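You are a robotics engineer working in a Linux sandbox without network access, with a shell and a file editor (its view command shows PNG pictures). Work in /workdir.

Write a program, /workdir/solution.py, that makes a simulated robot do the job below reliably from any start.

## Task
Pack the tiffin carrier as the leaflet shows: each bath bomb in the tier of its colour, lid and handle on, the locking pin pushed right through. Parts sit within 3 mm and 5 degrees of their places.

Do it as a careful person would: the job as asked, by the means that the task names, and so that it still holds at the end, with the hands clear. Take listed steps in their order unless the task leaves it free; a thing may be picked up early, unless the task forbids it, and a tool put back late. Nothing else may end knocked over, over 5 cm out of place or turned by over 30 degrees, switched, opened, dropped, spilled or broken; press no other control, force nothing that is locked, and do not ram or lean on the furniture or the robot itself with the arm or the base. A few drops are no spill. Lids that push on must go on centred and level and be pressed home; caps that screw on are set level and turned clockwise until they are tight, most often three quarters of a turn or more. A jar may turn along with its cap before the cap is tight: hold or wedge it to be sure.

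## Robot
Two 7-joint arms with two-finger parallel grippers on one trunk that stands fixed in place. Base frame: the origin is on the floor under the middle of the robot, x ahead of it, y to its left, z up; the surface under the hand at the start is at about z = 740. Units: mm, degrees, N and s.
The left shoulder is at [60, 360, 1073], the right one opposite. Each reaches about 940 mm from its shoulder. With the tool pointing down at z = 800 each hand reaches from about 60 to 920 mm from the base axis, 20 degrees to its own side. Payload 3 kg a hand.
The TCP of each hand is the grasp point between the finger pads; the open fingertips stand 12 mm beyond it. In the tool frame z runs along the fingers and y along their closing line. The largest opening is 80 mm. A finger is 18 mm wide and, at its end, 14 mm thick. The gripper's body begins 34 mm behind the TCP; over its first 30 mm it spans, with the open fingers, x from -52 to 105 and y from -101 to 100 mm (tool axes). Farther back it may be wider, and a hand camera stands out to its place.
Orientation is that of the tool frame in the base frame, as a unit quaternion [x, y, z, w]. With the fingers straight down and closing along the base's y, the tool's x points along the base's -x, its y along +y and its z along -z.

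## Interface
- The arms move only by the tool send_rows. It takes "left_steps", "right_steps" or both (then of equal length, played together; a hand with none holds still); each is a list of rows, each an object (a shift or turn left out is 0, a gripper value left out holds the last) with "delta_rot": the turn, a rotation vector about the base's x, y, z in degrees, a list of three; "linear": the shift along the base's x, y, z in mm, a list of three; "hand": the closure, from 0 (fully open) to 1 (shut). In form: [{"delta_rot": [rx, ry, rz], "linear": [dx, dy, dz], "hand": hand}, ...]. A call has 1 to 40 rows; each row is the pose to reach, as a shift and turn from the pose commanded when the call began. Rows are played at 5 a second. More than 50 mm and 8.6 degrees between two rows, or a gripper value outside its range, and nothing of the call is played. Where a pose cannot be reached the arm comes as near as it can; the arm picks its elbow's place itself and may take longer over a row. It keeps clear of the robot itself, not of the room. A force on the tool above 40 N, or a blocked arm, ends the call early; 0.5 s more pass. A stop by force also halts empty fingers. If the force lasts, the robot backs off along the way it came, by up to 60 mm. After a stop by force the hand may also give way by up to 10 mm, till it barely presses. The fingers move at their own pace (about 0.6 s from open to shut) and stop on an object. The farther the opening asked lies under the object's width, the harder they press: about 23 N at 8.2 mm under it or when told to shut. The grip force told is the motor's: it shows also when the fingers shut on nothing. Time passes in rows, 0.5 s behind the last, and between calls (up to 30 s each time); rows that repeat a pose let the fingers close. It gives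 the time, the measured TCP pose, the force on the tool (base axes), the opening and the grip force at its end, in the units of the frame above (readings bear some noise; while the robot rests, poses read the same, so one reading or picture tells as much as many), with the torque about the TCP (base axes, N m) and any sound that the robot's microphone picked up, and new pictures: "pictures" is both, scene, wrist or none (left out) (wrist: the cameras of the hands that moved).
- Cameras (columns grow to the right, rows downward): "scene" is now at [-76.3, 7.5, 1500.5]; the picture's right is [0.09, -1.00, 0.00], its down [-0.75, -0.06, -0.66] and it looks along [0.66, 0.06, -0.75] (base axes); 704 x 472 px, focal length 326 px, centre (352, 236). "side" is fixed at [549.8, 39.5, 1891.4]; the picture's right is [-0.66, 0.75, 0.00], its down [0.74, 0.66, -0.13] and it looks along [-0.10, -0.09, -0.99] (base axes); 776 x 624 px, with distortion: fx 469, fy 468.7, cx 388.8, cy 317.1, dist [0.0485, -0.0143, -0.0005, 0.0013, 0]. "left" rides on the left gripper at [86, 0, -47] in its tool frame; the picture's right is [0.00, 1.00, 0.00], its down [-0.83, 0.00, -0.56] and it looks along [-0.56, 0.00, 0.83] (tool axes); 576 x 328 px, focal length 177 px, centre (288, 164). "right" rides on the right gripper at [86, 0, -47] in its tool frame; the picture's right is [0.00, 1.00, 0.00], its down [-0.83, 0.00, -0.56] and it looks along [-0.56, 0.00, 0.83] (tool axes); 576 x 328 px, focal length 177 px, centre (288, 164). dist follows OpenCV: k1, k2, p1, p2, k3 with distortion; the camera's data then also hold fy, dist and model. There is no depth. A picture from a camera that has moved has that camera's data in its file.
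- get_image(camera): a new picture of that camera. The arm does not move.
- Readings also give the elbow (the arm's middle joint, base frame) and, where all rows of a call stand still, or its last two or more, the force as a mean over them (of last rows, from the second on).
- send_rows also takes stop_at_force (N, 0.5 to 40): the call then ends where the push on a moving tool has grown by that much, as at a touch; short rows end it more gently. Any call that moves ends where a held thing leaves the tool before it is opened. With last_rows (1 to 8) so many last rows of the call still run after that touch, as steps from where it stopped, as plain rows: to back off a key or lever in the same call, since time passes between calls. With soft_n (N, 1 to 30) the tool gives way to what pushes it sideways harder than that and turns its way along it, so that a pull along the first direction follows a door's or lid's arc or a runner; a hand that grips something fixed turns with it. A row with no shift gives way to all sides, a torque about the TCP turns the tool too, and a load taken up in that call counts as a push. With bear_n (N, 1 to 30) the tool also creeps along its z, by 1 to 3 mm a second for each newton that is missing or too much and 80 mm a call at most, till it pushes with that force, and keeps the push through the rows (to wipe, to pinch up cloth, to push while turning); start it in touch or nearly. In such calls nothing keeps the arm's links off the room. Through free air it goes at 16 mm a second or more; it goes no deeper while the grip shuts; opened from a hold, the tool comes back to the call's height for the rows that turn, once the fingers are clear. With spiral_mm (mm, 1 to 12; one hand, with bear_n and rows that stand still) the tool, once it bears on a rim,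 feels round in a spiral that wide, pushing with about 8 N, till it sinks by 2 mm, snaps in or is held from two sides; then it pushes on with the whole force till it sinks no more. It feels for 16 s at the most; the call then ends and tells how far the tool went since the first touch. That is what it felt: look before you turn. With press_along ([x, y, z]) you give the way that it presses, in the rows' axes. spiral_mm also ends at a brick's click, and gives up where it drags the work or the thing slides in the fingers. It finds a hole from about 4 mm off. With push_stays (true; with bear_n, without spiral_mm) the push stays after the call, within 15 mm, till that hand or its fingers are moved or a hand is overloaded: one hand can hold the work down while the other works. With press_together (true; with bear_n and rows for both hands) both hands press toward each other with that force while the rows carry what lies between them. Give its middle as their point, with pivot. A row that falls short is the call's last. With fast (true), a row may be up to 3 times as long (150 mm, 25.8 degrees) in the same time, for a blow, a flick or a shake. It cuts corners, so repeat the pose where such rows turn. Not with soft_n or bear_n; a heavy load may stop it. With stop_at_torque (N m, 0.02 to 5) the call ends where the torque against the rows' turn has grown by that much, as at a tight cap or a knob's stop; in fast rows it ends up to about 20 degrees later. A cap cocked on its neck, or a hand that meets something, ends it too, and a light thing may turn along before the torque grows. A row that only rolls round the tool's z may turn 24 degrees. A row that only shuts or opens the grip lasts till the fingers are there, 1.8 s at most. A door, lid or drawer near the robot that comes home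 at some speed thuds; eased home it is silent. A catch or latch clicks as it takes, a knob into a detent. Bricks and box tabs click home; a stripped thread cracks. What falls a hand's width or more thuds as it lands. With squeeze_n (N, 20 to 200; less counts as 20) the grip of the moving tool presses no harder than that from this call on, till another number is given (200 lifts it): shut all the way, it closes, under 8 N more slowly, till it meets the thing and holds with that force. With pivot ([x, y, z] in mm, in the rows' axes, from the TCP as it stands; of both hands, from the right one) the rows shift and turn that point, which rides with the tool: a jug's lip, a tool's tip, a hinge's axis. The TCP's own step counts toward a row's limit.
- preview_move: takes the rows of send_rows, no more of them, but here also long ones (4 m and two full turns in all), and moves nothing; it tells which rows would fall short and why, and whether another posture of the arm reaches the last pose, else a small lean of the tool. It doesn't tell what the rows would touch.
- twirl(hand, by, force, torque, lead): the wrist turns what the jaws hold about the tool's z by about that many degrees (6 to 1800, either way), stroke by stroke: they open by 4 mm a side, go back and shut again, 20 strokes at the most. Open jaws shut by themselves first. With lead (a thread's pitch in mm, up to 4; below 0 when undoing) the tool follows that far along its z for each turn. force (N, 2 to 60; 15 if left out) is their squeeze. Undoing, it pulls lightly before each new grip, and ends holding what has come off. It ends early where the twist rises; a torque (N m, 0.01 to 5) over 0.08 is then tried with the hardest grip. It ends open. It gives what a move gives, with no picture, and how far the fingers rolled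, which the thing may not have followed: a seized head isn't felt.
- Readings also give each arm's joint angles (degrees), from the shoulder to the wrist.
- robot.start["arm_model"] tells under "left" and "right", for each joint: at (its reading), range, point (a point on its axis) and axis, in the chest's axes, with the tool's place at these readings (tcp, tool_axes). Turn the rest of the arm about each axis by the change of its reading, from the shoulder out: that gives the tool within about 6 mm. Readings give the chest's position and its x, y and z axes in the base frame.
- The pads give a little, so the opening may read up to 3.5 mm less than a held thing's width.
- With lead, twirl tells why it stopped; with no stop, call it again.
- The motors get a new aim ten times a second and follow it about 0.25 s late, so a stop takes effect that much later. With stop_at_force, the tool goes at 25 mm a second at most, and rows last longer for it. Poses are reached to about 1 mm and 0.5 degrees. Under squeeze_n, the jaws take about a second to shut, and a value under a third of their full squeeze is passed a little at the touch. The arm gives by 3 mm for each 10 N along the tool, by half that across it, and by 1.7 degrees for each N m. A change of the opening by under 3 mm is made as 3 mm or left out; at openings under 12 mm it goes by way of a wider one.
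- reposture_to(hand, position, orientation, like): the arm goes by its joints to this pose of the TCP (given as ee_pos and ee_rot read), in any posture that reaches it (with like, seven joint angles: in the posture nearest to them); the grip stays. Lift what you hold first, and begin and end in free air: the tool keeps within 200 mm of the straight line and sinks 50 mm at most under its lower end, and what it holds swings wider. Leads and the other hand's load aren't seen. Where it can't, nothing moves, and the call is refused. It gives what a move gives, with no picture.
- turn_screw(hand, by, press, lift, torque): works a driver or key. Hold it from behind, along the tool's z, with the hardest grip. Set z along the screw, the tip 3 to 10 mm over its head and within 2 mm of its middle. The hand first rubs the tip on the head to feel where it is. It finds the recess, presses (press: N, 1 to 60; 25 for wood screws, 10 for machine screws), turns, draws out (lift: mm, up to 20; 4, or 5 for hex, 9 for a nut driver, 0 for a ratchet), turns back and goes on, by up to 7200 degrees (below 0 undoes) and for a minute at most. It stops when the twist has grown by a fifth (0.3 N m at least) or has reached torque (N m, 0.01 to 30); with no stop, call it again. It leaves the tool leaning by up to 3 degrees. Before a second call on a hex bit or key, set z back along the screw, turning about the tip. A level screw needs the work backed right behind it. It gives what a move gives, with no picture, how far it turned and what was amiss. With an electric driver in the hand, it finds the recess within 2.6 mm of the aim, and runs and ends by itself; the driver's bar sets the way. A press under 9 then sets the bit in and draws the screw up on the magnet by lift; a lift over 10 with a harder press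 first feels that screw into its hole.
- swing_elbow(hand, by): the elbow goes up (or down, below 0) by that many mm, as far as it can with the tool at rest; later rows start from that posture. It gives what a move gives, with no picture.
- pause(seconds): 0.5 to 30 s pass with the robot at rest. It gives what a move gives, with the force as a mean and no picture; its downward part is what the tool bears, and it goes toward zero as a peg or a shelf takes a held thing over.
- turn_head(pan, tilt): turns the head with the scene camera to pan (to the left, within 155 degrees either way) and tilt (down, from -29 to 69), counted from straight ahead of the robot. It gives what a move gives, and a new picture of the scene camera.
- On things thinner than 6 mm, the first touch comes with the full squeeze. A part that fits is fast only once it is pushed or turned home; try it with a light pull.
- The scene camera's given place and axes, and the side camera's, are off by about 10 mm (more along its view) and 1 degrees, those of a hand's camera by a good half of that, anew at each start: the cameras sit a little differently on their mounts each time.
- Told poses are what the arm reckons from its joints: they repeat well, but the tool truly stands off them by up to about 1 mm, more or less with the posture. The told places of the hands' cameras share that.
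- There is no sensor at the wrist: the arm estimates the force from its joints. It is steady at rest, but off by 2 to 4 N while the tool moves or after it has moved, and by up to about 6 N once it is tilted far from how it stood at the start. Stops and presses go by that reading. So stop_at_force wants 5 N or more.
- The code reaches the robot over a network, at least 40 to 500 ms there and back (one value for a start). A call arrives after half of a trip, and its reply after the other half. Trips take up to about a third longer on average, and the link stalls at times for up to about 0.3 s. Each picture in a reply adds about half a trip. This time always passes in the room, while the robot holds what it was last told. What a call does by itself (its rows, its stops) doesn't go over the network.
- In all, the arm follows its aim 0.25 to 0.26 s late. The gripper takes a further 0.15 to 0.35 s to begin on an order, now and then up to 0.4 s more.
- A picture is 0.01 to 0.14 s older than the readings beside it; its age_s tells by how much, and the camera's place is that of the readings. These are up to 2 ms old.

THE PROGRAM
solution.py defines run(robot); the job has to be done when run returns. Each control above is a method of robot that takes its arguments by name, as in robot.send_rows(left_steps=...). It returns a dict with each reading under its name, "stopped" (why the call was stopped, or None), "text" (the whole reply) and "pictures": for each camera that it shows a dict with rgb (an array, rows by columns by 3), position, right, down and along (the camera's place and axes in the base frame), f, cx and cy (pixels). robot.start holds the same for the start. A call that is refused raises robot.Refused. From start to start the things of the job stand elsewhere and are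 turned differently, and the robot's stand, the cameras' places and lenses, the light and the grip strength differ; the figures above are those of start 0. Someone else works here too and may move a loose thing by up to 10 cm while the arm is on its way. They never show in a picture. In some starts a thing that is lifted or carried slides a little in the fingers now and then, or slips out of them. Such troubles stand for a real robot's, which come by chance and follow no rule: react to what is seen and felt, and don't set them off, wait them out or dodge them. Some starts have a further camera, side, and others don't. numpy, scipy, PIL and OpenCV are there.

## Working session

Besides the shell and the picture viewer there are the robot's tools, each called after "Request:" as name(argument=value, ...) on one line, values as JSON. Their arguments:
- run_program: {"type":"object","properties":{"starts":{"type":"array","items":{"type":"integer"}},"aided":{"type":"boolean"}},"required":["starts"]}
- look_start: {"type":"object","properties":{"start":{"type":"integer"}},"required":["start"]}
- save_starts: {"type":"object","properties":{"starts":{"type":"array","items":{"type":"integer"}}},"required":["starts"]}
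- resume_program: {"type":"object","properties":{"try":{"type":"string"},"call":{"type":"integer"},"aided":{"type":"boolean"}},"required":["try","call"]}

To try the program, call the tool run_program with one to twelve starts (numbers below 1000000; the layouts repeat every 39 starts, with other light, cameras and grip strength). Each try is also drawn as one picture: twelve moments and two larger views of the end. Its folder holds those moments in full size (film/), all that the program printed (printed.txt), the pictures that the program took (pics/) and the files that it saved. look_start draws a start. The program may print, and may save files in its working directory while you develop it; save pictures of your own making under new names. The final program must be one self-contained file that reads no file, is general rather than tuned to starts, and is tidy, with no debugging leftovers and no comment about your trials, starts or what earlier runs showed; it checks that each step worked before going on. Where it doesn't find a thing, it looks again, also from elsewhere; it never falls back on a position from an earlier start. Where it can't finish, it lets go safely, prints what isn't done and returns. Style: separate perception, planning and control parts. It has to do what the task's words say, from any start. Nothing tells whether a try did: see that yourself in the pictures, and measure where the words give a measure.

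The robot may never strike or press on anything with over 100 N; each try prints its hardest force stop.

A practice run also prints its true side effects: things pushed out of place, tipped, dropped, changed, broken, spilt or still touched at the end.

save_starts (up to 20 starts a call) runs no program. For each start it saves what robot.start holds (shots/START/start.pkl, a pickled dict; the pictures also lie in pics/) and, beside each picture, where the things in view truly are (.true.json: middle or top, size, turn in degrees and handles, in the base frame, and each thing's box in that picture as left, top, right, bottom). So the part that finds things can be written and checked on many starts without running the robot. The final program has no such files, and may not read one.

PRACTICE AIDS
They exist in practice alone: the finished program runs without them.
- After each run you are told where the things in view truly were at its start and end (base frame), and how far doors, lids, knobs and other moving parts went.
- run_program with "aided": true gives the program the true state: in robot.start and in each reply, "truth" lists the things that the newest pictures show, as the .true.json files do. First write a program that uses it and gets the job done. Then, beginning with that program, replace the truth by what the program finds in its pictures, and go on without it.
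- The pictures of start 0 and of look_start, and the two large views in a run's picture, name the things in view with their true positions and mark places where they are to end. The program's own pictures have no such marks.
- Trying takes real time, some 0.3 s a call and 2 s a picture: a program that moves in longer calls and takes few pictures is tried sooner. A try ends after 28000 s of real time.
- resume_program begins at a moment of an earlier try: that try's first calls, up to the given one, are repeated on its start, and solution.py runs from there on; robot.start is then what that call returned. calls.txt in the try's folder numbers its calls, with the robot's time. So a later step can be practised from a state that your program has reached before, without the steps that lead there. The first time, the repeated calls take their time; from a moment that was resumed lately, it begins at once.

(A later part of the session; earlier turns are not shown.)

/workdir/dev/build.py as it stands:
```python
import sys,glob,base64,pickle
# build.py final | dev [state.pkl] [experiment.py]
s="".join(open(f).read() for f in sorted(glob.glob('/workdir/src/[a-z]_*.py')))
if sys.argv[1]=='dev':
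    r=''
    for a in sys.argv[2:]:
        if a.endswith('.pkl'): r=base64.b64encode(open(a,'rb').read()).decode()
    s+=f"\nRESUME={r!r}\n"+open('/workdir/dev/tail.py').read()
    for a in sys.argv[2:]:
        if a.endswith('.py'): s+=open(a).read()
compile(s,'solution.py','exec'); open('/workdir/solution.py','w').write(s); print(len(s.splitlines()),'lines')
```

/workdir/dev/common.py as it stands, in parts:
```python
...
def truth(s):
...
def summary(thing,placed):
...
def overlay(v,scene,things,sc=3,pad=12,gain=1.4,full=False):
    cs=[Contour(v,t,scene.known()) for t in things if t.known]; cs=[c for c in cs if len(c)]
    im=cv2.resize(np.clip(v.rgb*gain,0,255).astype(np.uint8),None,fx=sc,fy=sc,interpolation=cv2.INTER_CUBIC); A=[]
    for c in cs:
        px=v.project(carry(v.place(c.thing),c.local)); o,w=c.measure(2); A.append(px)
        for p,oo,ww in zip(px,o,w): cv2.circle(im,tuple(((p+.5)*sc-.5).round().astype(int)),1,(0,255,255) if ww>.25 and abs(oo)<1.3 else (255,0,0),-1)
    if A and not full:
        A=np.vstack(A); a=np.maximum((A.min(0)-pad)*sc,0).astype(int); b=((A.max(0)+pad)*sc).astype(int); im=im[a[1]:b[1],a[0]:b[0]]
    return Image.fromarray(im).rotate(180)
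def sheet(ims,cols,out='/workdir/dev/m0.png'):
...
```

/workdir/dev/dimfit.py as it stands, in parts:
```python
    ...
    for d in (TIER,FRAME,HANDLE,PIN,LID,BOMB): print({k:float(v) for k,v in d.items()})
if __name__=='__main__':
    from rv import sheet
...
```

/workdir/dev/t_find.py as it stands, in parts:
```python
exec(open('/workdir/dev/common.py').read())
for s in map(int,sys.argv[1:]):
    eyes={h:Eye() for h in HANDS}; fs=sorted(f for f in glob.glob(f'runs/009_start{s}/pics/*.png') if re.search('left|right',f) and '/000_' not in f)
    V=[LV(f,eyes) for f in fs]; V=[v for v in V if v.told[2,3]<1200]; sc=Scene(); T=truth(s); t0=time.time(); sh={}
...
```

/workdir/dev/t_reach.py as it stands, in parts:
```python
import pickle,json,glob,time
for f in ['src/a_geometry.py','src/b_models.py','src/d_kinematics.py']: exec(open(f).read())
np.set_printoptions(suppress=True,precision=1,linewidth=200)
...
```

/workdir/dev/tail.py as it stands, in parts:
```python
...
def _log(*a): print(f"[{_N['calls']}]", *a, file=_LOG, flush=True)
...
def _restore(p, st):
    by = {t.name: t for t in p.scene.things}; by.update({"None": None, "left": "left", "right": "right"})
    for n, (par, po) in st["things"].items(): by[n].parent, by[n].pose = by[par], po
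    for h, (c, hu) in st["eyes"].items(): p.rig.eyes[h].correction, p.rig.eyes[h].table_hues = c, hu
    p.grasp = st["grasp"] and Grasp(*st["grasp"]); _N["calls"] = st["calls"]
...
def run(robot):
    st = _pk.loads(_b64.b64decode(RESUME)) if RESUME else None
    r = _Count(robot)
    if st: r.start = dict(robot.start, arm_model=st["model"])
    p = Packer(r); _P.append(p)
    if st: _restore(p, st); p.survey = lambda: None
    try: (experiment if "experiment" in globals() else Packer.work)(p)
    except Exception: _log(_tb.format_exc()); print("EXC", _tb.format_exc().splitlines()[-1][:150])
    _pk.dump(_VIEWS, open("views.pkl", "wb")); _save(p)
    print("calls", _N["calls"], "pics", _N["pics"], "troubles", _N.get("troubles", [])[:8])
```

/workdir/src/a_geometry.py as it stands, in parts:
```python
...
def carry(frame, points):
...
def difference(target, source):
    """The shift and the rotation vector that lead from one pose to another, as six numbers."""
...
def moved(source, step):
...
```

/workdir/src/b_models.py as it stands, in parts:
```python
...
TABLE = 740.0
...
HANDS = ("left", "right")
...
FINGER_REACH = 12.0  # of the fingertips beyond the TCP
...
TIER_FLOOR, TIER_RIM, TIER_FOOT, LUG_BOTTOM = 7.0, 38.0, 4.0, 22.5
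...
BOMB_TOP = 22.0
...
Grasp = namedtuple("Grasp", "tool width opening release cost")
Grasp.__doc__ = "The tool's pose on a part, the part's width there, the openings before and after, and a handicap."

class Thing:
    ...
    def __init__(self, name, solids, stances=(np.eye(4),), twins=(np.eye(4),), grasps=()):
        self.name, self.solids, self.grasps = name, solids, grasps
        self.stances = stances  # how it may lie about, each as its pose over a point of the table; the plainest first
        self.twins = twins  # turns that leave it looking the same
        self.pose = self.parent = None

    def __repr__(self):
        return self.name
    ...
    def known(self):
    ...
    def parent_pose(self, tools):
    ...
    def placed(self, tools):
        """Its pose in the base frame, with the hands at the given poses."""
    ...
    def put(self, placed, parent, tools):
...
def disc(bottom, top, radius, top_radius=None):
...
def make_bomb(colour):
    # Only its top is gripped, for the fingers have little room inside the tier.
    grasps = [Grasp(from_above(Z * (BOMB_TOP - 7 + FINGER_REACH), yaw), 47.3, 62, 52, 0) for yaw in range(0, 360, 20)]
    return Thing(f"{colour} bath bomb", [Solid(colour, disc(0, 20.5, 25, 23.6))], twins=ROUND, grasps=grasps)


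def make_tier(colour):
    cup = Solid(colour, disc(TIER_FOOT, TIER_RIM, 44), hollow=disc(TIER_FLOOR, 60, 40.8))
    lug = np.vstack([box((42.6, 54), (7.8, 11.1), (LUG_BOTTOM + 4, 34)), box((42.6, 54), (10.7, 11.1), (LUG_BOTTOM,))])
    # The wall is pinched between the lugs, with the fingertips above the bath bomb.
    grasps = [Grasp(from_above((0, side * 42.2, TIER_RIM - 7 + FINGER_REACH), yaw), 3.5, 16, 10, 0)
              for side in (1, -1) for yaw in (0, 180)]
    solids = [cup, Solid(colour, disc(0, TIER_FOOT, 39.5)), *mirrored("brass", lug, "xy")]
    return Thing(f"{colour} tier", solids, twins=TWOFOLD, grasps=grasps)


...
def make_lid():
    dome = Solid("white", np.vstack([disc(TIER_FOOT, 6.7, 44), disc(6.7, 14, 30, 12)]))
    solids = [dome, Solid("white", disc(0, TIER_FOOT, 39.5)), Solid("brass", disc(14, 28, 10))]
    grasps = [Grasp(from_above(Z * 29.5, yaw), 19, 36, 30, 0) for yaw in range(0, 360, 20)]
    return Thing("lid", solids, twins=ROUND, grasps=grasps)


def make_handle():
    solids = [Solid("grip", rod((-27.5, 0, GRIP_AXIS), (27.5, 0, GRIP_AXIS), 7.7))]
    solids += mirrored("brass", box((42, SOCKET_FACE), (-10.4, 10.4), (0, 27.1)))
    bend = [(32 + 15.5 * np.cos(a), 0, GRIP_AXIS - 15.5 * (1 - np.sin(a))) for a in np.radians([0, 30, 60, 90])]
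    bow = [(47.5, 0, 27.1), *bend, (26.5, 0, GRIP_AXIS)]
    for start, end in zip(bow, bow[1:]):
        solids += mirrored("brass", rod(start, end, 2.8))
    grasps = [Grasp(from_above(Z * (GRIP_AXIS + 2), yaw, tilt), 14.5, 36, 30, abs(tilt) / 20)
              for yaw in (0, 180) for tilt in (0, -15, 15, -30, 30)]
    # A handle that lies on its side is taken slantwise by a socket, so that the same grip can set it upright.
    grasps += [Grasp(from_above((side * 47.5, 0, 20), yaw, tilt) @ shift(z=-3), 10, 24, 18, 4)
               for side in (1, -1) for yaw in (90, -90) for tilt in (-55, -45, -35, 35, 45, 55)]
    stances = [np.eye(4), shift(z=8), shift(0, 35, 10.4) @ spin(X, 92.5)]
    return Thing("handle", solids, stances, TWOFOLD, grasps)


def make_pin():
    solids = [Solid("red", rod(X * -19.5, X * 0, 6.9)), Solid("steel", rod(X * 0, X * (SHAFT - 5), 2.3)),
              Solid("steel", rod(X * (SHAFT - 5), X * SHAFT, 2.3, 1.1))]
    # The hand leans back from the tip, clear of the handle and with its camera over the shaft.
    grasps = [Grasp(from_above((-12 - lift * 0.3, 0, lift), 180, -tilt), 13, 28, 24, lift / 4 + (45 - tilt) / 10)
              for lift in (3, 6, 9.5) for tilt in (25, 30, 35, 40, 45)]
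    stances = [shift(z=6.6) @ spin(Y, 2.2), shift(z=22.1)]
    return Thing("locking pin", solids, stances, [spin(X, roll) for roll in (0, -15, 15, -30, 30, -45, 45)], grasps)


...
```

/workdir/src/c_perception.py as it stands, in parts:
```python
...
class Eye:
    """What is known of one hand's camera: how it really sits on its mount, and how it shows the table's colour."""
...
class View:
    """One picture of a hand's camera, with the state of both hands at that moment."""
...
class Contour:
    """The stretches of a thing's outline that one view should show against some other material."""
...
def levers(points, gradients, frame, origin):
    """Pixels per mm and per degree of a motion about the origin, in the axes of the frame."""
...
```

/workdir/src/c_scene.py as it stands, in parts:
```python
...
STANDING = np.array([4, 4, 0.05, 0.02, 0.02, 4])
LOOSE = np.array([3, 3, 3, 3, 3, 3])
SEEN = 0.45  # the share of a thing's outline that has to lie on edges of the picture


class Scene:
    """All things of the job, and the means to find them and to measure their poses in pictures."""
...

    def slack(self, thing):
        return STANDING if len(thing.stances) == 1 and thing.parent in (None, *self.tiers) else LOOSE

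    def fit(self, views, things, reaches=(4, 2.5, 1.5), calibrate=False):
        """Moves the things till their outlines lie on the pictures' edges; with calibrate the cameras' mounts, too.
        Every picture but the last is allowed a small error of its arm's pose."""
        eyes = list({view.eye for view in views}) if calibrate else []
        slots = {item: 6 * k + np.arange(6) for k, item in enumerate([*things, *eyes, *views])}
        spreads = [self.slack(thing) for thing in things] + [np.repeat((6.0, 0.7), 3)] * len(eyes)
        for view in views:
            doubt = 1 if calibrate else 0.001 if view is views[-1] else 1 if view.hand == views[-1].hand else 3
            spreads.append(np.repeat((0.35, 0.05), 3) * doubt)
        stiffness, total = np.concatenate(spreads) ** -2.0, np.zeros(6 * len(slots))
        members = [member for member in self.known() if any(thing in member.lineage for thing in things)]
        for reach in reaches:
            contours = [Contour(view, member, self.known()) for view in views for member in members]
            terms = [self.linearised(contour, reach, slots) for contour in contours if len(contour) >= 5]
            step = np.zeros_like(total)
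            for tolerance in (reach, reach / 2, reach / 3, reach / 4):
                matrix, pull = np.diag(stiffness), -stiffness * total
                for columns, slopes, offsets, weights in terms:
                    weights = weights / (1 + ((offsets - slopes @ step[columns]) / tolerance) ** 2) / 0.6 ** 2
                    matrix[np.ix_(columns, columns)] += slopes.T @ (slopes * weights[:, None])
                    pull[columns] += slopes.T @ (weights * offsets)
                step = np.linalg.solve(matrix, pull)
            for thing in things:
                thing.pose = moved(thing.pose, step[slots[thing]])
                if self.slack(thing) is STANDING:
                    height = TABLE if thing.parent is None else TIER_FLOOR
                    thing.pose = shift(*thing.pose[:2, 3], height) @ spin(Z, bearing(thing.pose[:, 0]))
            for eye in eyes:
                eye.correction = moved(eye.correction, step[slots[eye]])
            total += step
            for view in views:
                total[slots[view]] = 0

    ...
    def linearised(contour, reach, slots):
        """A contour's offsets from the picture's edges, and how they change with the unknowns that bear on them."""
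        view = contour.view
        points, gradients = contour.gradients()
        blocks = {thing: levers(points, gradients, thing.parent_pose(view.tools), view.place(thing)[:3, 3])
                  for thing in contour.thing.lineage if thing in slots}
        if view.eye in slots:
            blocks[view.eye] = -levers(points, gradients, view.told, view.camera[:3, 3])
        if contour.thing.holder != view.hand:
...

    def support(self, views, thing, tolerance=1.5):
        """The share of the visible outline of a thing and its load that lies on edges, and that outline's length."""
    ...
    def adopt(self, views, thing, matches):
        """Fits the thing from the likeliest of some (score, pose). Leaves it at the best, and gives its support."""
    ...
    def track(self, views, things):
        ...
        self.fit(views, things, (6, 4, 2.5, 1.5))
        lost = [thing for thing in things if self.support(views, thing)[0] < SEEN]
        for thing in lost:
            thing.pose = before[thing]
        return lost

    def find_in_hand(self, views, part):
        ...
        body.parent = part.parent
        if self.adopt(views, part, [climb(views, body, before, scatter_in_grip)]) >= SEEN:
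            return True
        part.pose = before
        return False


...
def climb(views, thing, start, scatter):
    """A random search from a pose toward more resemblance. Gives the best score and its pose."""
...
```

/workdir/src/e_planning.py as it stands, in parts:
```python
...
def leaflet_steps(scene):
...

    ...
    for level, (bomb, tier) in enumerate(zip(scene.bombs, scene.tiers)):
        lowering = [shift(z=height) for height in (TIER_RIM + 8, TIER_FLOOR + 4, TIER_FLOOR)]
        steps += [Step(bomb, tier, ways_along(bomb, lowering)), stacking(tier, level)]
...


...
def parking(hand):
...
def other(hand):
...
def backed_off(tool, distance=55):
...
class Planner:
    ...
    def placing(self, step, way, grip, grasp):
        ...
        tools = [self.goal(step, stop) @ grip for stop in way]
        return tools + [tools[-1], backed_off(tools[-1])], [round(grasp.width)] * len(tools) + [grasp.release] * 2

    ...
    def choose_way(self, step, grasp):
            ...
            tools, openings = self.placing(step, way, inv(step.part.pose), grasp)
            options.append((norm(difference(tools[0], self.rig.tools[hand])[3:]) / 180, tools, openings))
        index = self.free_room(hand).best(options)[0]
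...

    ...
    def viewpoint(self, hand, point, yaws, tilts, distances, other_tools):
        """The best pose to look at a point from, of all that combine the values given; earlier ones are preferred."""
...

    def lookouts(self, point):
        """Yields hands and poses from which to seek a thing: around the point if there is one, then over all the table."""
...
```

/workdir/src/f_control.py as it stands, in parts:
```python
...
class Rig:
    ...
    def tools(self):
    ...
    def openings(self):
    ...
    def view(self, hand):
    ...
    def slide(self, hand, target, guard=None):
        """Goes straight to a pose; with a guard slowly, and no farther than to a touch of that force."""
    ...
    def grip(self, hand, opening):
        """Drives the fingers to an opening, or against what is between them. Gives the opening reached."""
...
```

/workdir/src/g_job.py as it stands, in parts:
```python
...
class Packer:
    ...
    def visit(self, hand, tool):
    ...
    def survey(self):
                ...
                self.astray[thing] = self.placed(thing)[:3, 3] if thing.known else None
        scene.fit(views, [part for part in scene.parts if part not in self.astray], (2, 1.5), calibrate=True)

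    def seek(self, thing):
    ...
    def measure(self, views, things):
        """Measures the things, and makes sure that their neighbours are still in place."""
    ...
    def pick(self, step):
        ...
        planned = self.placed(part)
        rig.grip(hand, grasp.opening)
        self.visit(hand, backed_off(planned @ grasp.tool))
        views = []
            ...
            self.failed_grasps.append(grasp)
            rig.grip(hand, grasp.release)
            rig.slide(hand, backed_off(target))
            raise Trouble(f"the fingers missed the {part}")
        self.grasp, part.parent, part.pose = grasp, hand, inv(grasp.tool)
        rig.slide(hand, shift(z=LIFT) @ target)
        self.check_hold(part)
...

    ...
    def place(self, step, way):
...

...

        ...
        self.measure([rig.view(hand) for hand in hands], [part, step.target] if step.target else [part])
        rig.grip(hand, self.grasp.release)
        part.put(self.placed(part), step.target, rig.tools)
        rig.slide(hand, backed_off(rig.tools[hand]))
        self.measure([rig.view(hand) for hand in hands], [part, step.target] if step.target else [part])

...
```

```bash
cd /workdir && ls runs/010_start0 | head -20; tail -n +29 runs/010_start0/log.txt | cut -c1-220 | grep -v '^  File\|^    [a-z]' | tail -42
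cat > dev/show.py <<'E'
# show.py run index[:thing,thing] ... [opts sc=2 cols=3 when=after full=1 raw=1]
exec(open('/workdir/dev/common.py').read())
def restore(sc,eyes,st):
    by={t.name:t for t in sc.things}; by.update({'None':None,'left':'left','right':'right'})
    for n,(par,po) in st['things'].items(): by[n].parent,by[n].pose=by[par],po
    for h,(c,hu) in st['eyes'].items(): eyes[h].correction,eyes[h].table_hues=c,hu
    return by
def load(run,i,when='after',sc=None,eyes=None):
    R=pickle.load(open(f'runs/{run}/views.pkl','rb'))[i-1]
    fs=sorted((f for f in glob.glob(f'runs/{run}/pics/*.png') if re.search('left|right',f) and '/000_' not in f),key=lambda f:int(f.split('/')[-1].split('_')[0])); f=fs[i-1]
    if sc is None:
        sc=Scene(); eyes={h:Eye() for h in HANDS}; restore(sc,eyes,R.get(when,R['before']))
    j=json.load(open(f.replace('.png','.json'))); j['rgb']=np.array(Image.open(f).convert('RGB'))
    return View(j,eyes[R['hand']],R['hand'],R['tools'],R['openings']),sc,eyes
def named(sc,n): return [t for t in sc.things if all(w in t.name for w in n.split('_'))][0]
if __name__=='__main__' and 'show' in sys.argv[0]:
    o=dict(a.split('=') for a in sys.argv[2:] if '=' in a); ims=[]
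    for a in sys.argv[2:]:
        if '=' in a: continue
        i,*n=a.split(':'); v,sc,_=load(sys.argv[1],int(i),o.get('when','after'))
        th=[named(sc,x) for x in n[0].split(',')] if n else sc.known()
        if 'raw' in o: th=[]
        im=overlay(v,sc,th,sc=float(o.get('sc',2)),full=not n or 'full' in o,gain=float(o.get('gain',1.3)))
        if 'box' in o: im=im.crop([float(x)*float(o.get('sc',2)) for x in o['box'].split(',')])
        ImageDraw.Draw(im).text((2,2),i,fill=(255,255,0)); ims.append(im)
    sheet(ims,int(o.get('cols',3)))
E
sed -i "s/for p,oo,ww in zip(px,o,w): cv2.circle(im,tuple(((p+.5)\*sc-.5).round().astype(int)),1,/for p,oo,ww in zip(px,o,w): cv2.circle(im,tuple(((p+.5)*sc-.5).round().astype(int)),1 if sc>1.6 else 0,/" dev/common.py
python dev/show.py 010_start0 13 15 16 18 22 28 sc=1.3 cols=2
```

```text
calls.txt
film
film.png
log.txt
pics
printed.txt
solution.py
state28.pkl
state40.pkl
state50.pkl
state60.pkl
state70.pkl
views.pkl
[45]     left [-0.3 -0.   0.1 -0.7  0.8 -0.2]
[46]     slide True miss [-0.1  0.2 -0.4 -0.  -0.1 -0.2] F [-1.3 -1.   0.8]
[47]     pic [19] 0.1s green bath bomb@left slip [-1.4  0.7  1.7  0.6  0.6 -0.4] sup 0.82/67
[48]     grip left 52 -> 51.6
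[50]     pic [20] 0.1s green bath bomb@None [441.3  40.4 740. ] yaw 80.4 tilt 0.0 sup 0.87/63
[50]   cpu 2s 
[50] ADVANCE green bath bomb None []
[51]     grip left 62 -> 61.8
[52]   go left [441.  40. 822.] 0.0s [0.3 0.1] [ 21  20  18 137 -14  25 -50] dq 19.0
[53]     pic [21] 0.1s green bath bomb@None [441.   40.1 740. ] yaw 80.3 tilt 0.0 sup 0.87/63
[54]     slide True miss [-0.4  0.4  0.3  0.1  0.1 -0.3] F [-0.8 -1.5  0.8]
[55]     pic [22] 0.1s green bath bomb@None [441.1  40.7 740. ] yaw 81.3 tilt 0.0 sup 0.76/74
[56]     slide True miss [-0.5  0.5  0.2 -0.   0.   0.1] F [-1.  -2.5 -1.3]
[57]     pic [23] 0.1s green bath bomb@None [441.1  40.1 740. ] yaw 83.1 tilt 0.0 sup 0.55/84
[58]     grip left 0 -> 47.8
[60]     pic [24] 0.1s green bath bomb@left slip [-1.5  0.9  2.1  1.2 -0.   0.3] sup 0.89/66
[60]   cpu 2s 
[60] ADVANCE green bath bomb left []
[63]   go left [723. 439. 815.] 0.7s [0.3 0.4] [ -13   40    7  100   -6   39 -124] dq 7.0
[63]   align [ 0.  0. 46.]
[64]     pic [25] 0.1s green bath bomb@left slip [-1.3  1.   2.3  0.6 -1.5  0.4] sup 0.83/24 | green tier@None [724.4 438.6 740. ] yaw -62.3 tilt 0.0 sup 0.72/118
[65]     slide True miss [-0.7 -0.2 -0.   0.4 -0.3  0.1] F [-1.9 -1.6  0.4]
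[66]     pic [26] 0.1s green bath bomb@left slip [-1.   1.   2.6  0.5 -1.6  0.5] sup 0.79/24 | green tier@None [724.5 438.8 740. ] yaw -62.5 tilt 0.0 sup 0.72/114
[67]     slide True miss [ 0.3  0.5  0.2  0.   0.2 -0. ] F [-1.5 -1.3 -0.1]
[68]     pic [27] 0.1s green bath bomb@left slip [-0.9  0.6  2.7  0.2 -2.1  0.6] sup 0.79/24 | green tier@None [724.5 438.8 740. ] yaw -62.4 tilt 0.0 sup 0.71/114
[68]     left [0.5 0.4 0.2 0.5 0.2 0.2]
[69]     slide True miss [0.1 0.2 0.1 0.  0.2 0.2] F [-2.6 -1.8  0.9]
[69]   align [ 0.  0. 11.]
[70]     FIND_IN_HAND green bath bomb False
[70]   TROUBLE the green bath bomb can't be made out in the hand
[70] Traceback (most recent call last):
         ~~~~~~~~~~~~~~~~~~~~~~~~~~~~~~~~~~~~~~~~~~~~~~~~~~~~~~~~~~^^^
    ~~~~~~~~~~~~^^^^^^
                                  ~^^^^^^^^^^^^^^^
    ~~~~~~~~~~~~^^^^^^
           ~~~~~~~~~~^^^^^^^^^^
    ~~~~~~~~~~^^^^^^^^^^^^^^^^^^^
                                  ~^^^^^^^^^^^^^^^
    ~~~~~~~~~~~~^^^^^^^^^^^^^^^^^^^^^^^^^^^^^^^^^^^^^^^^^^^^^^^^^^^^^^^^^^^^^^^^^^^^^^^^^^^^^^^^^^^^
                                  ~^^^^^^^^^^^^^^^
<run_path>.Trouble: the green bath bomb can't be made out in the hand
```

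View /workdir/dev/m0.png

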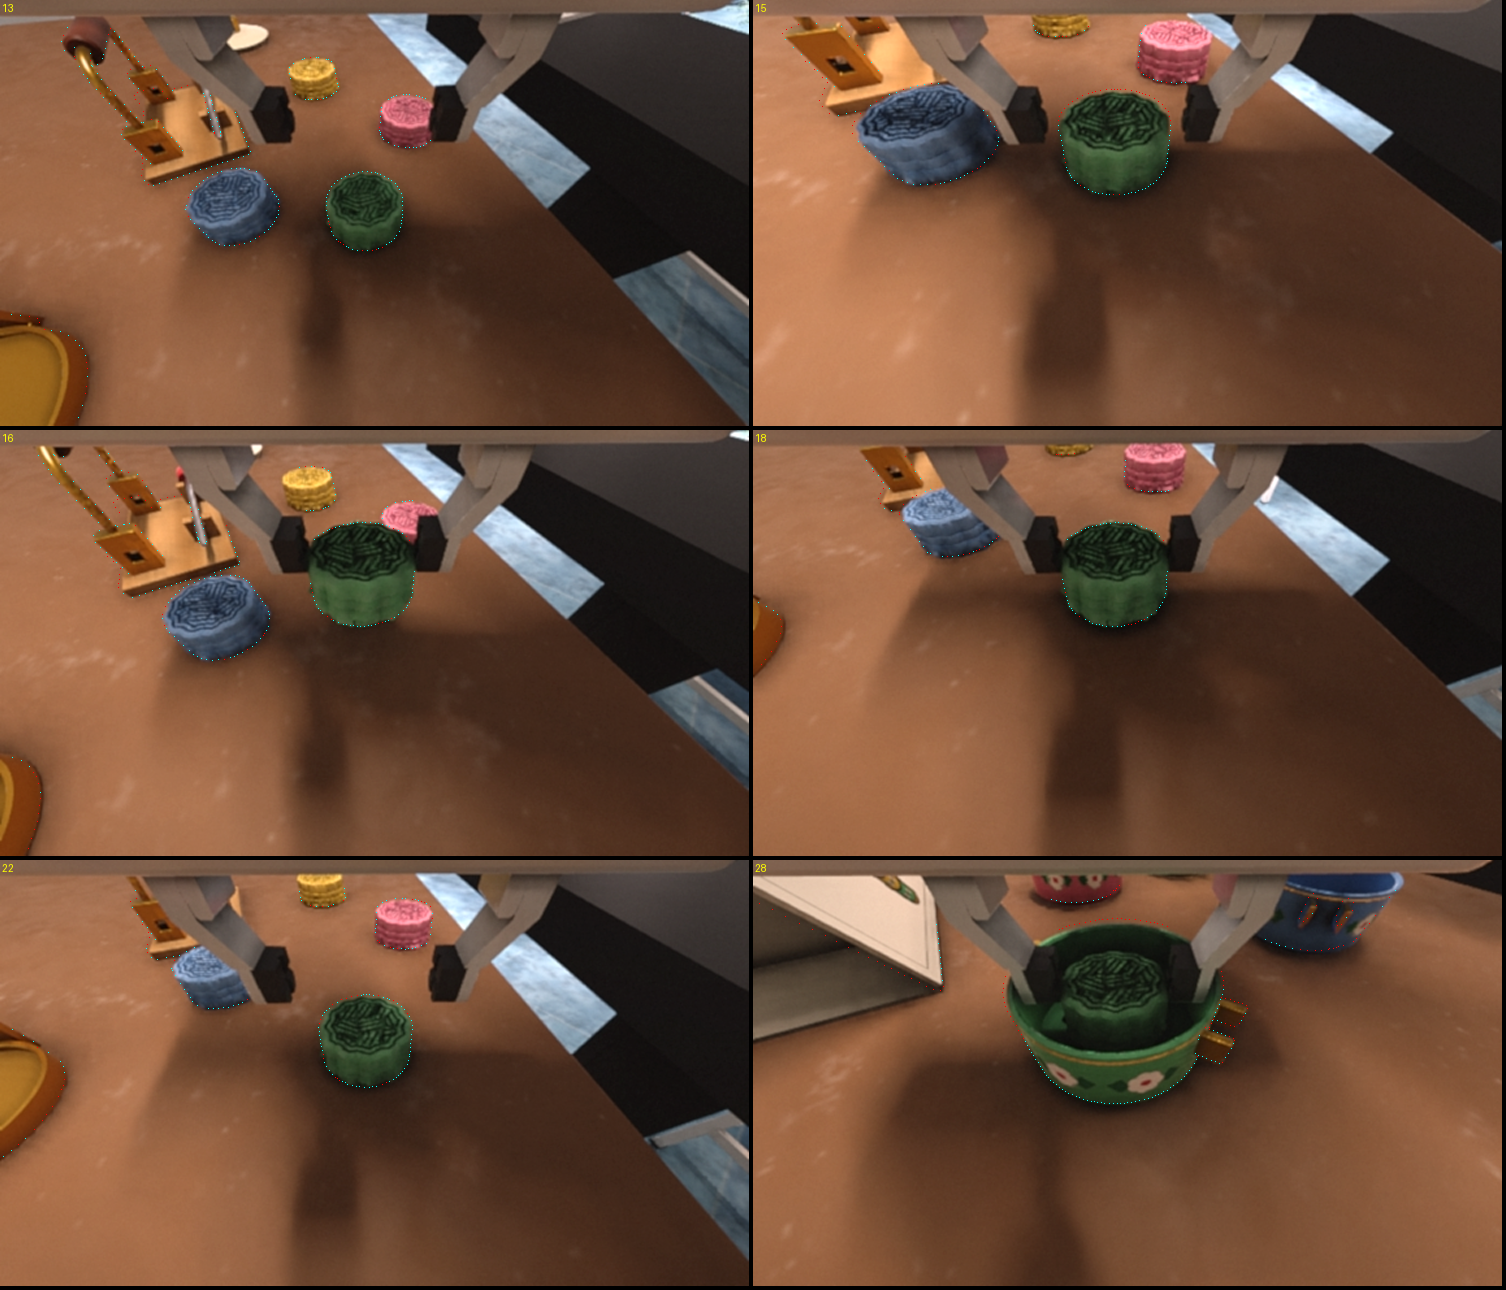

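```bash
cd /workdir && python - <<'E'
p='src/c_scene.py'; s=open(p).read()
s=s.replace('''LOOSE = np.array([3, 3, 3, 3, 3, 3])
''','''LOOSE = np.array([3, 3, 3, 3, 3, 3])
GRIPPED = np.array([1.2, 1.5, 2.5, 2, 3, 1.5])
''')
s=s.replace('''    def slack(self, thing):
''','''    def slack(self, thing):
        if thing.parent in HANDS:
            return GRIPPED
''')
s=s.replace('''        members = [member for member in self.known() if any(thing in member.lineage for thing in things)]
''','''        for thing in things:
            if thing.parent in HANDS:
                total[slots[thing]] = difference(thing.pose @ inv(thing.gripped), np.eye(4))
        members = [member for member in self.known() if any(thing in member.lineage for thing in things)]
''')
s=s.replace('''                    weights = weights / (1 + ((offsets - slopes @ step[columns]) / tolerance) ** 2) / 0.6 ** 2
                    matrix[np.ix_(columns, columns)] += slopes.T @ (slopes * weights[:, None])
                    pull[columns] += slopes.T @ (weights * offsets)
''','''                    weights = weights / (1 + ((offsets - slopes @ step[columns]) / tolerance) ** 2) / 0.8 ** 2
                    # An outline that is half a pixel too wide or too narrow all round says little about the range.
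                    weighted = (slopes - weights @ slopes / (weights.sum() + 0.5 ** -2)) * weights[:, None]
                    matrix[np.ix_(columns, columns)] += weighted.T @ slopes
                    pull[columns] += weighted.T @ offsets
''')
s=s.replace('''                thing.pose = moved(thing.pose, step[slots[thing]])
''','''                pivot = np.eye(4) if thing.parent in HANDS else thing.pose
                thing.pose = moved(pivot, step[slots[thing]]) @ inv(pivot) @ thing.pose
''')
s=s.replace('''        blocks = {thing: levers(points, gradients, thing.parent_pose(view.tools), view.place(thing)[:3, 3])
                  for thing in contour.thing.lineage if thing in slots}
''','''        blocks = {}
        for thing in filter(slots.__contains__, contour.thing.lineage):
            parent = thing.parent_pose(view.tools)
            blocks[thing] = levers(points, gradients, parent, (parent if thing.parent in HANDS else view.place(thing))[:3, 3])
''')
s=s.replace('''        lost = [thing for thing in things if self.support(views, thing)[0] < SEEN]
        for thing in lost:
            thing.pose = before[thing]
        return lost
''','''        lost = []
        for thing in things:
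            share, length = self.support(views, thing)
            if length < 30 or share < SEEN:
                thing.pose = before[thing]
                lost += [thing] * (length >= 30)
        return lost
''')
s=s.replace('''        if self.adopt(views, part, [climb(views, body, before, scatter_in_grip)]) >= SEEN:
            return True
        part.pose = before
        return False''','''        score, part.gripped = climb(views, body, before, scatter_in_grip)
        found = self.adopt(views, part, [(score, part.gripped)]) >= SEEN
        part.pose = part.gripped = part.pose if found else before
        return found''')
open(p,'w').write(s)
p='src/b_models.py'; s=open(p).read()
s=s.replace('''        self.pose = self.parent = None
''','''        self.pose = self.parent = None
        self.gripped = None  # its pose in the hand when it was taken, or after it last slid
''')
open(p,'w').write(s)
p='src/g_job.py'; s=open(p).read()
s=s.replace("        self.grasp, part.parent, part.pose = grasp, hand, inv(grasp.tool)\n","        self.grasp, part.parent = grasp, hand\n        part.pose = part.gripped = inv(grasp.tool)\n")
open(p,'w').write(s)
p='src/e_planning.py'; s=open(p).read()
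s=s.replace('''            options.append((norm(difference(tools[0], self.rig.tools[hand])[3:]) / 180, tools, openings))''','''            turn = norm(difference(tools[0], self.rig.tools[hand])[3:])
            options.append((turn / 180, tools, [max(0, opening - 5) for opening in openings]))''')
open(p,'w').write(s)
for p in ('dev/tail.py','dev/show.py'):
    s=open(p).read()
    s=s.replace("by[n].parent, by[n].pose = by[par], po","by[n].parent, by[n].pose, by[n].gripped = by[par], po, po").replace("by[n].parent,by[n].pose=by[par],po","by[n].parent,by[n].pose,by[n].gripped=by[par],po,po")
    s=s.replace("_log(_tb.format_exc());","_log(*[l for l in _tb.format_exc().splitlines() if 'File' in l][-4:]);")
    open(p,'w').write(s)
E
python dev/build.py dev runs/010_start0/state28.pkl; sed -n '27,30p' runs/010_start0/calls.txt | cut -c1-150; head -5 runs/010_start0/log.txt | cut -c1-200
```

```text
1483 lines
27 51.8 s send_rows
28 52.0 s get_image
29 80.7 s send_rows
30 84.4 s send_rows
[1]   go left [ 400.  430. 1330.] 0.0s [0.2 0.2] [ -2 -33  -6 112  -3 101  -8] dq 10.0
[2]   go right [ 400. -430. 1330.] 0.0s [0.4 0. ] [  0 -33  -7 112  -4 101  -7] dq 11.0
[3]   go left [ 400.  330. 1060.] 0.0s [0.5 0.2] [  2 -37   2 155   2  62   4] dq 3.0
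[5]   go left [ 520.  400. 1060.] 0.0s [0.2 0.3] [ 12 -14 -16 136  -4  59 -72] dq 16.0
[7]   go left [ 620.  200. 1060.] 0.0s [0.6 0.3] [  24    7   -8  112    1   62 -155] dq 8.0
```

Request:
resume_program(try="010_start0", call=28, aided=true)

```text
start 0: the program ran to its end; ended at 101 s after 32 calls; force stops 0; side effects: tk green is still touched; picture: runs/011_start0/film.png
truly, at the start (base frame, mm): tiffin frame middle [644.0, 48.0, 834.0], turned 86.0 degrees; green tier middle [724.0, 439.0, 759.0], turned -61.0 degrees; green bath bomb middle [449.0, -9.0, 751.0], turned -10.0 degrees; yellow tier middle [525.0, 249.0, 759.0], turned -100.0 degrees; yellow bath bomb middle [452.0, -192.0, 751.0], turned 158.0 degrees; pink tier middle [652.0, 247.0, 759.0], turned 175.0 degrees; pink bath bomb middle [386.0, -90.0, 751.0], turned -137.0 degrees; blue tier middle [539.0, 418.0, 759.0], turned -142.0 degrees; blue bath bomb middle [531.0, -39.0, 751.0], turned -112.0 degrees; tiffin lid middle [536.0, -355.0, 755.0], turned 97.0 degrees; tiffin handle middle [593.0, -155.0, 786.0], turned -79.0 degrees; locking pin middle [552.0, -167.0, 763.0], turned -79.0 degrees; handle rest middle [574.0, -159.0, 752.0], turned -79.0 degrees; leaflet middle [869.0, 126.0, 873.0], turned -97.0 degrees
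truly, at the end (base frame, mm): tiffin frame middle [644.0, 48.0, 834.0], turned 86.0 degrees; green tier middle [725.0, 439.0, 814.0], turned -61.0 degrees; green bath bomb middle [725.0, 439.0, 813.0], turned 17.0 degrees; yellow tier middle [525.0, 249.0, 759.0], turned -100.0 degrees; yellow bath bomb middle [452.0, -192.0, 751.0], turned 158.0 degrees; pink tier middle [652.0, 247.0, 759.0], turned 175.0 degrees; pink bath bomb middle [386.0, -90.0, 751.0], turned -137.0 degrees; blue tier middle [539.0, 418.0, 759.0], turned -142.0 degrees; blue bath bomb middle [531.0, -39.0, 751.0], turned -112.0 degrees; tiffin lid middle [536.0, -355.0, 755.0], turned 97.0 degrees; tiffin handle middle [593.0, -155.0, 786.0], turned -79.0 degrees; locking pin middle [552.0, -167.0, 763.0], turned -79.0 degrees; leaflet middle [869.0, 126.0, 873.0], turned -97.0 degrees
EXC <run_path>.Trouble: the green tier isn't where it was
calls 60 pics 11 troubles ["60:the green tier isn't where it was"]
```

```bash
cd /workdir && cut -c1-200 runs/011_start0/log.txt | tail -26; python dev/show.py 011_start0 10 11 sc=3 cols=2 box=180,0,400,200 gain=2.2
```

```text
[38]     slide True miss [ 0.3  0.3 -0.5 -0.   0.  -0.2] F [-0.1 -1.2  0.6]
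[39]     pic [3] 0.1s green bath bomb@None [450.8  -7.  740. ] yaw 71.8 tilt 0.0 sup 0.52/84
[40]     grip left 0 -> 47.5
[42]     pic [4] 0.1s green bath bomb@left slip [-0.4  0.1  1.6 -0.4  0.  -0. ] sup 0.72/67
[42]   cpu 4s 
[42] ADVANCE green bath bomb left []
[46]   go left [723. 438. 815.] 0.6s [0.7 0.2] [ -9  40   3  99  -3  41 -86] dq 3.0
[46]   align [ 0.  0. 46.]
[47]     pic [5] 0.1s green bath bomb@left slip [-0.4  0.1  1.6 -0.4  0.  -0. ] sup 0.67/22 | green tier@None [724.2 439.4 740. ] yaw -61.2 tilt 0.0 sup 0.78/115
[48]     slide True miss [-0.2  0.4  0.4  0.  -0.   0.2] F [-3.1 -1.1 -0.5]
[49]     pic [6] 0.1s green bath bomb@left slip [-0.4  0.1  1.6 -0.4  0.  -0. ] sup 0.50/23 | green tier@None [724.2 439.6 740. ] yaw -61.2 tilt 0.0 sup 0.75/115
[50]     slide True miss [ 0.1 -0.4 -0.2  0.  -0.   0.2] F [-3.  -0.9 -0.4]
[51]     pic [7] 0.1s green bath bomb@left slip [-0.4  0.1  1.6 -0.4  0.  -0. ] sup 0.72/24 | green tier@None [724.2 439.2 740. ] yaw -61.7 tilt 0.0 sup 0.76/114
[52]     slide True miss [-0.2 -0.  -0.   0.  -0.  -0.3] F [-3.2 -0.7 -0.3]
[53]     pic [8] 0.1s green bath bomb@left slip [-0.4  0.1  1.6 -0.4  0.  -0. ] sup 0.76/24 | green tier@None [724.1 439.4 740. ] yaw -61.3 tilt 0.0 sup 0.75/113
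[53]     left [-0.2  0.1 -0.   0.  -0.   0.1]
[54]     slide True miss [-0.4 -0.2 -0.4  0.  -0.   0.1] F [-1.7  0.1  1.7]
[54]   align [ 0.  0. 11.]
[55]     pic [9] 0.1s green bath bomb@left slip [-0.4  0.1  1.6 -0.4  0.  -0. ] sup 0.00/0 | green tier@None [724.2 439.4 740. ] yaw -61.6 tilt 0.0 sup 0.50/162
[55]     left [-0.3 -0.2 -0.4  0.  -0.  -0.2]
[56]     slide True miss [-0.6 -0.1 -0.8  0.  -0.  -0.2] F [-1.6  0.4  1. ]
[57]     pic [10] 0.1s green bath bomb@left slip [-0.4  0.1  1.6 -0.4  0.  -0. ] sup 0.00/0 | green tier@None [724.3 439.4 740. ] yaw -61.7 tilt 0.0 sup 0.56/159
[58]     grip left 52 -> 51.3
[60]   LOSE green tier
[60]   TROUBLE the green tier isn't where it was
[60]   File "solution.py", line 1436, in g   File "solution.py", line 1288, in measure   File "solution.py", line 1436, in g   File "solution.py", line 1274, in lose
```

View /workdir/dev/m0.png

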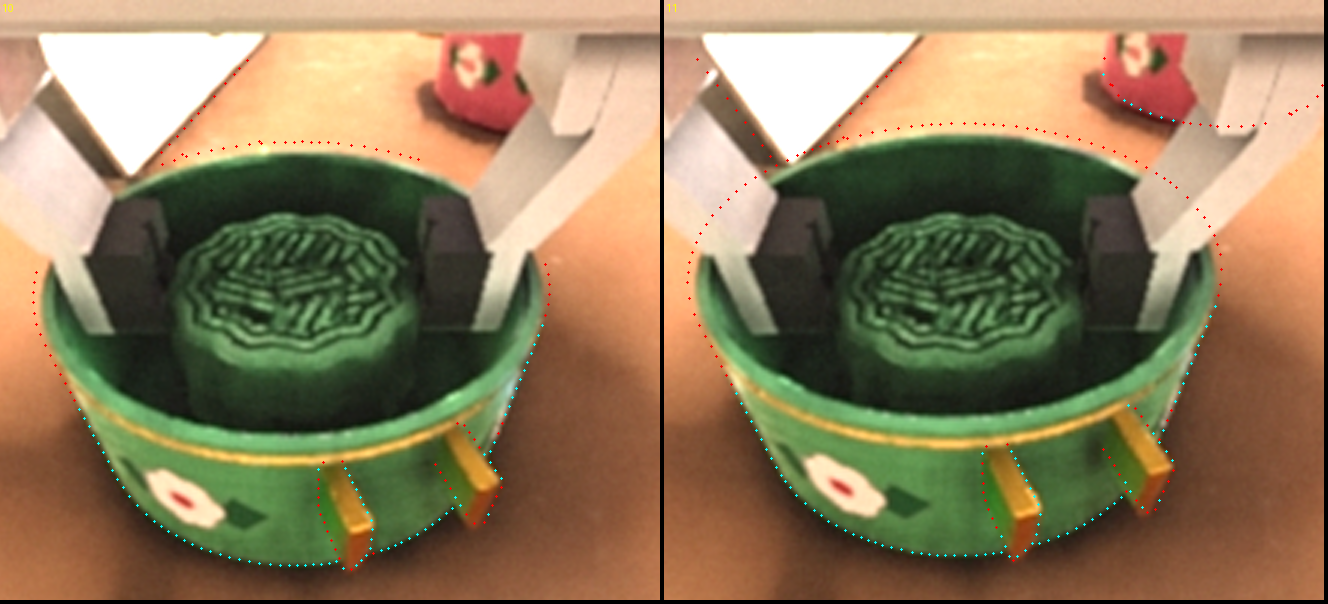

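```bash
cd /workdir && cat > dev/t_cal.py <<'E'
exec(open('/workdir/dev/show.py').read())
run='010_start0'
v,sc,eyes=load(run,13,'before')
V={i:load(run,i,sc=sc,eyes=eyes)[0] for i in list(range(1,16))+[25,26,27,28]}
def rep():
    print(*[difference(e.correction,np.eye(4)) for e in eyes.values()])
    for i,n in ((15,'green_bomb'),(15,'blue_bomb'),(13,'green_bomb'),(25,'green_tier'),(28,'green_tier'),(1,'blue_tier'),(2,'blue_tier'),(3,'pink_tier'),(5,'blue_bomb'),(6,'frame')):
        c=Contour(V[i],named(sc,n),sc.known()); o,w=c.measure(4); print(i,n,len(c),'mean %.2f rms %.2f'%(w@o/w.sum(),np.sqrt(w@o**2/w.sum())),end=' | ')
    print()
rep()
for k in range(2):
    sc.fit(list(V.values()),sc.parts,(4,3,2,1.5),True); rep()
T=truth(0)
for t in sc.parts: print(t,summary(t,t.pose)[0]-T[t.name]['centre'],end='; ')
sheet([overlay(V[28],sc,[named(sc,'green_tier')],sc=4,gain=2),overlay(V[15],sc,[named(sc,'green_bomb'),named(sc,'blue_bomb')],sc=4,gain=2)],2)
E
python dev/t_cal.py
```

```text
[-4.22  0.49 -4.13 -0.25 -0.38  0.72] [ 2.89  2.6  -3.77 -0.37 -0.36  0.3 ]
15 green_bomb 83 mean -0.90 rms 1.89 | 15 blue_bomb 52 mean -0.39 rms 1.37 | 13 green_bomb 63 mean -0.33 rms 1.05 | 25 green_tier 140 mean 0.16 rms 1.79 | 28 green_tier 145 mean 1.06 rms 2.56 | 1 blue_tier 58 mean 0.08 rms 0.88 | 2 blue_tier 65 mean -0.12 rms 0.70 | 3 pink_tier 65 mean 0.15 rms 0.70 | 5 blue_bomb 24 mean -0.15 rms 0.32 | 6 frame 112 mean -0.08 rms 1.03 | 
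[-4.6   1.04 -5.77 -0.25 -0.34  0.66] [ 2.61  2.63 -4.41 -0.39 -0.34  0.28]
15 green_bomb 82 mean -0.49 rms 1.00 | 15 blue_bomb 54 mean 0.22 rms 1.32 | 13 green_bomb 63 mean -0.00 rms 0.77 | 25 green_tier 143 mean -0.07 rms 0.63 | 28 green_tier 143 mean -0.22 rms 0.96 | 1 blue_tier 58 mean 0.15 rms 0.80 | 2 blue_tier 65 mean -0.14 rms 0.85 | 3 pink_tier 65 mean 0.25 rms 0.69 | 5 blue_bomb 24 mean -0.10 rms 0.32 | 6 frame 110 mean -0.03 rms 1.03 | 
[-4.6   1.05 -5.76 -0.25 -0.34  0.66] [ 2.6   2.6  -4.4  -0.4  -0.34  0.28]
15 green_bomb 82 mean -0.51 rms 1.04 | 15 blue_bomb 54 mean 0.15 rms 1.41 | 13 green_bomb 63 mean -0.01 rms 0.78 | 25 green_tier 143 mean -0.07 rms 0.63 | 28 green_tier 143 mean -0.22 rms 0.96 | 1 blue_tier 58 mean 0.16 rms 0.80 | 2 blue_tier 65 mean -0.14 rms 0.85 | 3 pink_tier 65 mean 0.29 rms 0.71 | 5 blue_bomb 24 mean -0.09 rms 0.32 | 6 frame 109 mean -0.03 rms 0.96 | 
green tier [-0.02 -0.27  0.  ]; yellow tier [ 0.29 -0.56  0.  ]; pink tier [ 0.41 -0.52  0.  ]; blue tier [ 1.03 -0.61  0.  ]; green bath bomb [ 1.2   0.5  -0.75]; yellow bath bomb [ 1.25 -0.52 -0.75]; pink bath bomb [ 0.23 -0.04 -0.75]; blue bath bomb [ 0.99 -0.37 -0.75]; lid [ 1.41 -0.19 -1.  ]; frame [ 0.75 -0.29 -0.15]; handle [ 0.99 -0.32 -0.67]; locking pin [ 0.03  1.48 -0.65]; 
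```

View /workdir/dev/m0.png

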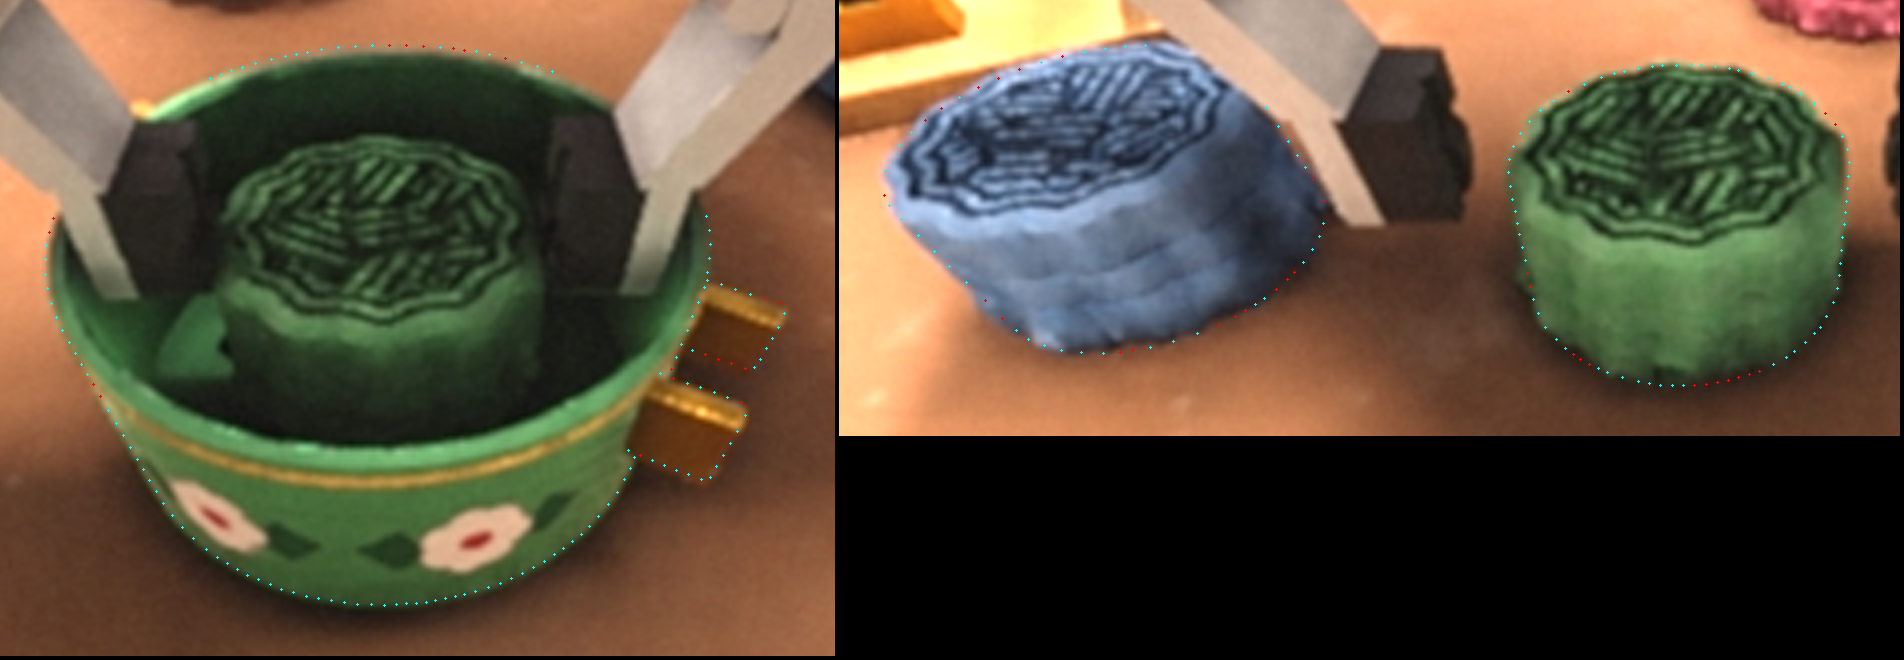

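```bash
cd /workdir && python - <<'E'
p='src/b_models.py'; s=open(p).read()
s=s.replace("(BOMB_TOP - 7 + FINGER_REACH), yaw), 47.3, 62, 52, 0)","(BOMB_TOP - 7 + FINGER_REACH), yaw), 47.5, 62, 3.2, 0)").replace("disc(0, 20.5, 25, 23.6)","disc(0, 20.5, 24.6, 23.3)")
s=s.replace("3.5, 16, 10, 0)","3.5, 16, 9, 0)").replace("19, 36, 30, 0)","19, 36, 10, 0)").replace("14.5, 36, 30, abs","14.5, 36, 12, abs").replace("10, 24, 18, 4)","10, 24, 8, 4)").replace("13, 28, 24, lift","13, 28, 10, lift")
s=s.replace('''"The tool's pose on a part, the part's width there, the openings before and after, and a handicap."''','''"The tool's pose on a part, the part's width there, the opening before, the widening after, a handicap."''')
open(p,'w').write(s)
p='src/e_planning.py'; s=open(p).read()
s=s.replace("[round(grasp.width)] * len(tools) + [grasp.release] * 2","[round(grasp.width)] * len(tools) + [round(grasp.width + grasp.release)] * 2")
s=s.replace("(TIER_RIM + 8, TIER_FLOOR + 4, TIER_FLOOR)]","(TIER_RIM + 8, TIER_FLOOR + 5, TIER_FLOOR + 1)]")
s=s.replace('''    def lookouts(self, point):''','''    def close_ups(self, hand):
        """Yields poses for pictures from close by: of two plain parts, each from two sides."""
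        scene, handy = self.scene, (500, 200 if hand == "left" else -200, TABLE)
        points = [carry(part.pose, Z * 20) for part in (*scene.tiers, scene.lid, scene.bombs[0]) if part.known]
        for point in sorted(points, key=lambda point: norm(point - handy))[:2]:
            for yaw in (-70, 70):
                yaws = [yaw + turn for turn in (0, 30, -30, 60, -60)]
                tool = self.viewpoint(hand, point, yaws, (0, 15), (125, 150, 200), [parking(other(hand))])
                if tool is not None:
                    yield tool

    def lookouts(self, point):''')
open(p,'w').write(s)
p='src/g_job.py'; s=open(p).read()
s=s.replace('''        scene.fit(views, [part for part in scene.parts if part not in self.astray], (2, 1.5), calibrate=True)
''','''        for hand in reversed(HANDS):
            for tool in self.planner.close_ups(hand):
                self.visit(hand, tool)
                views.append(self.rig.view(hand))
        scene.fit(views, [part for part in scene.parts if part not in self.astray], (4, 2.5, 1.5), calibrate=True)
''')
s=s.replace('''            rig.grip(hand, grasp.release)
''','''            rig.grip(hand, grasp.opening)
''')
s=s.replace('''        rig.grip(hand, self.grasp.release)
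        part.put(self.placed(part), step.target, rig.tools)
        rig.slide(hand, backed_off(rig.tools[hand]))
''','''        rig.grip(hand, rig.openings[hand] + self.grasp.release)
        part.put(self.placed(part), step.target, rig.tools)
        tool = rig.tools[hand]
        if step.target in self.scene.tiers:  # fingers that stand against the tier's wall would take it along
            rig.slide(hand, backed_off(tool, 10))
            rig.grip(hand, 40)
        rig.slide(hand, backed_off(tool))
''')
open(p,'w').write(s)
E
python dev/build.py dev
```

```text
1502 lines
```

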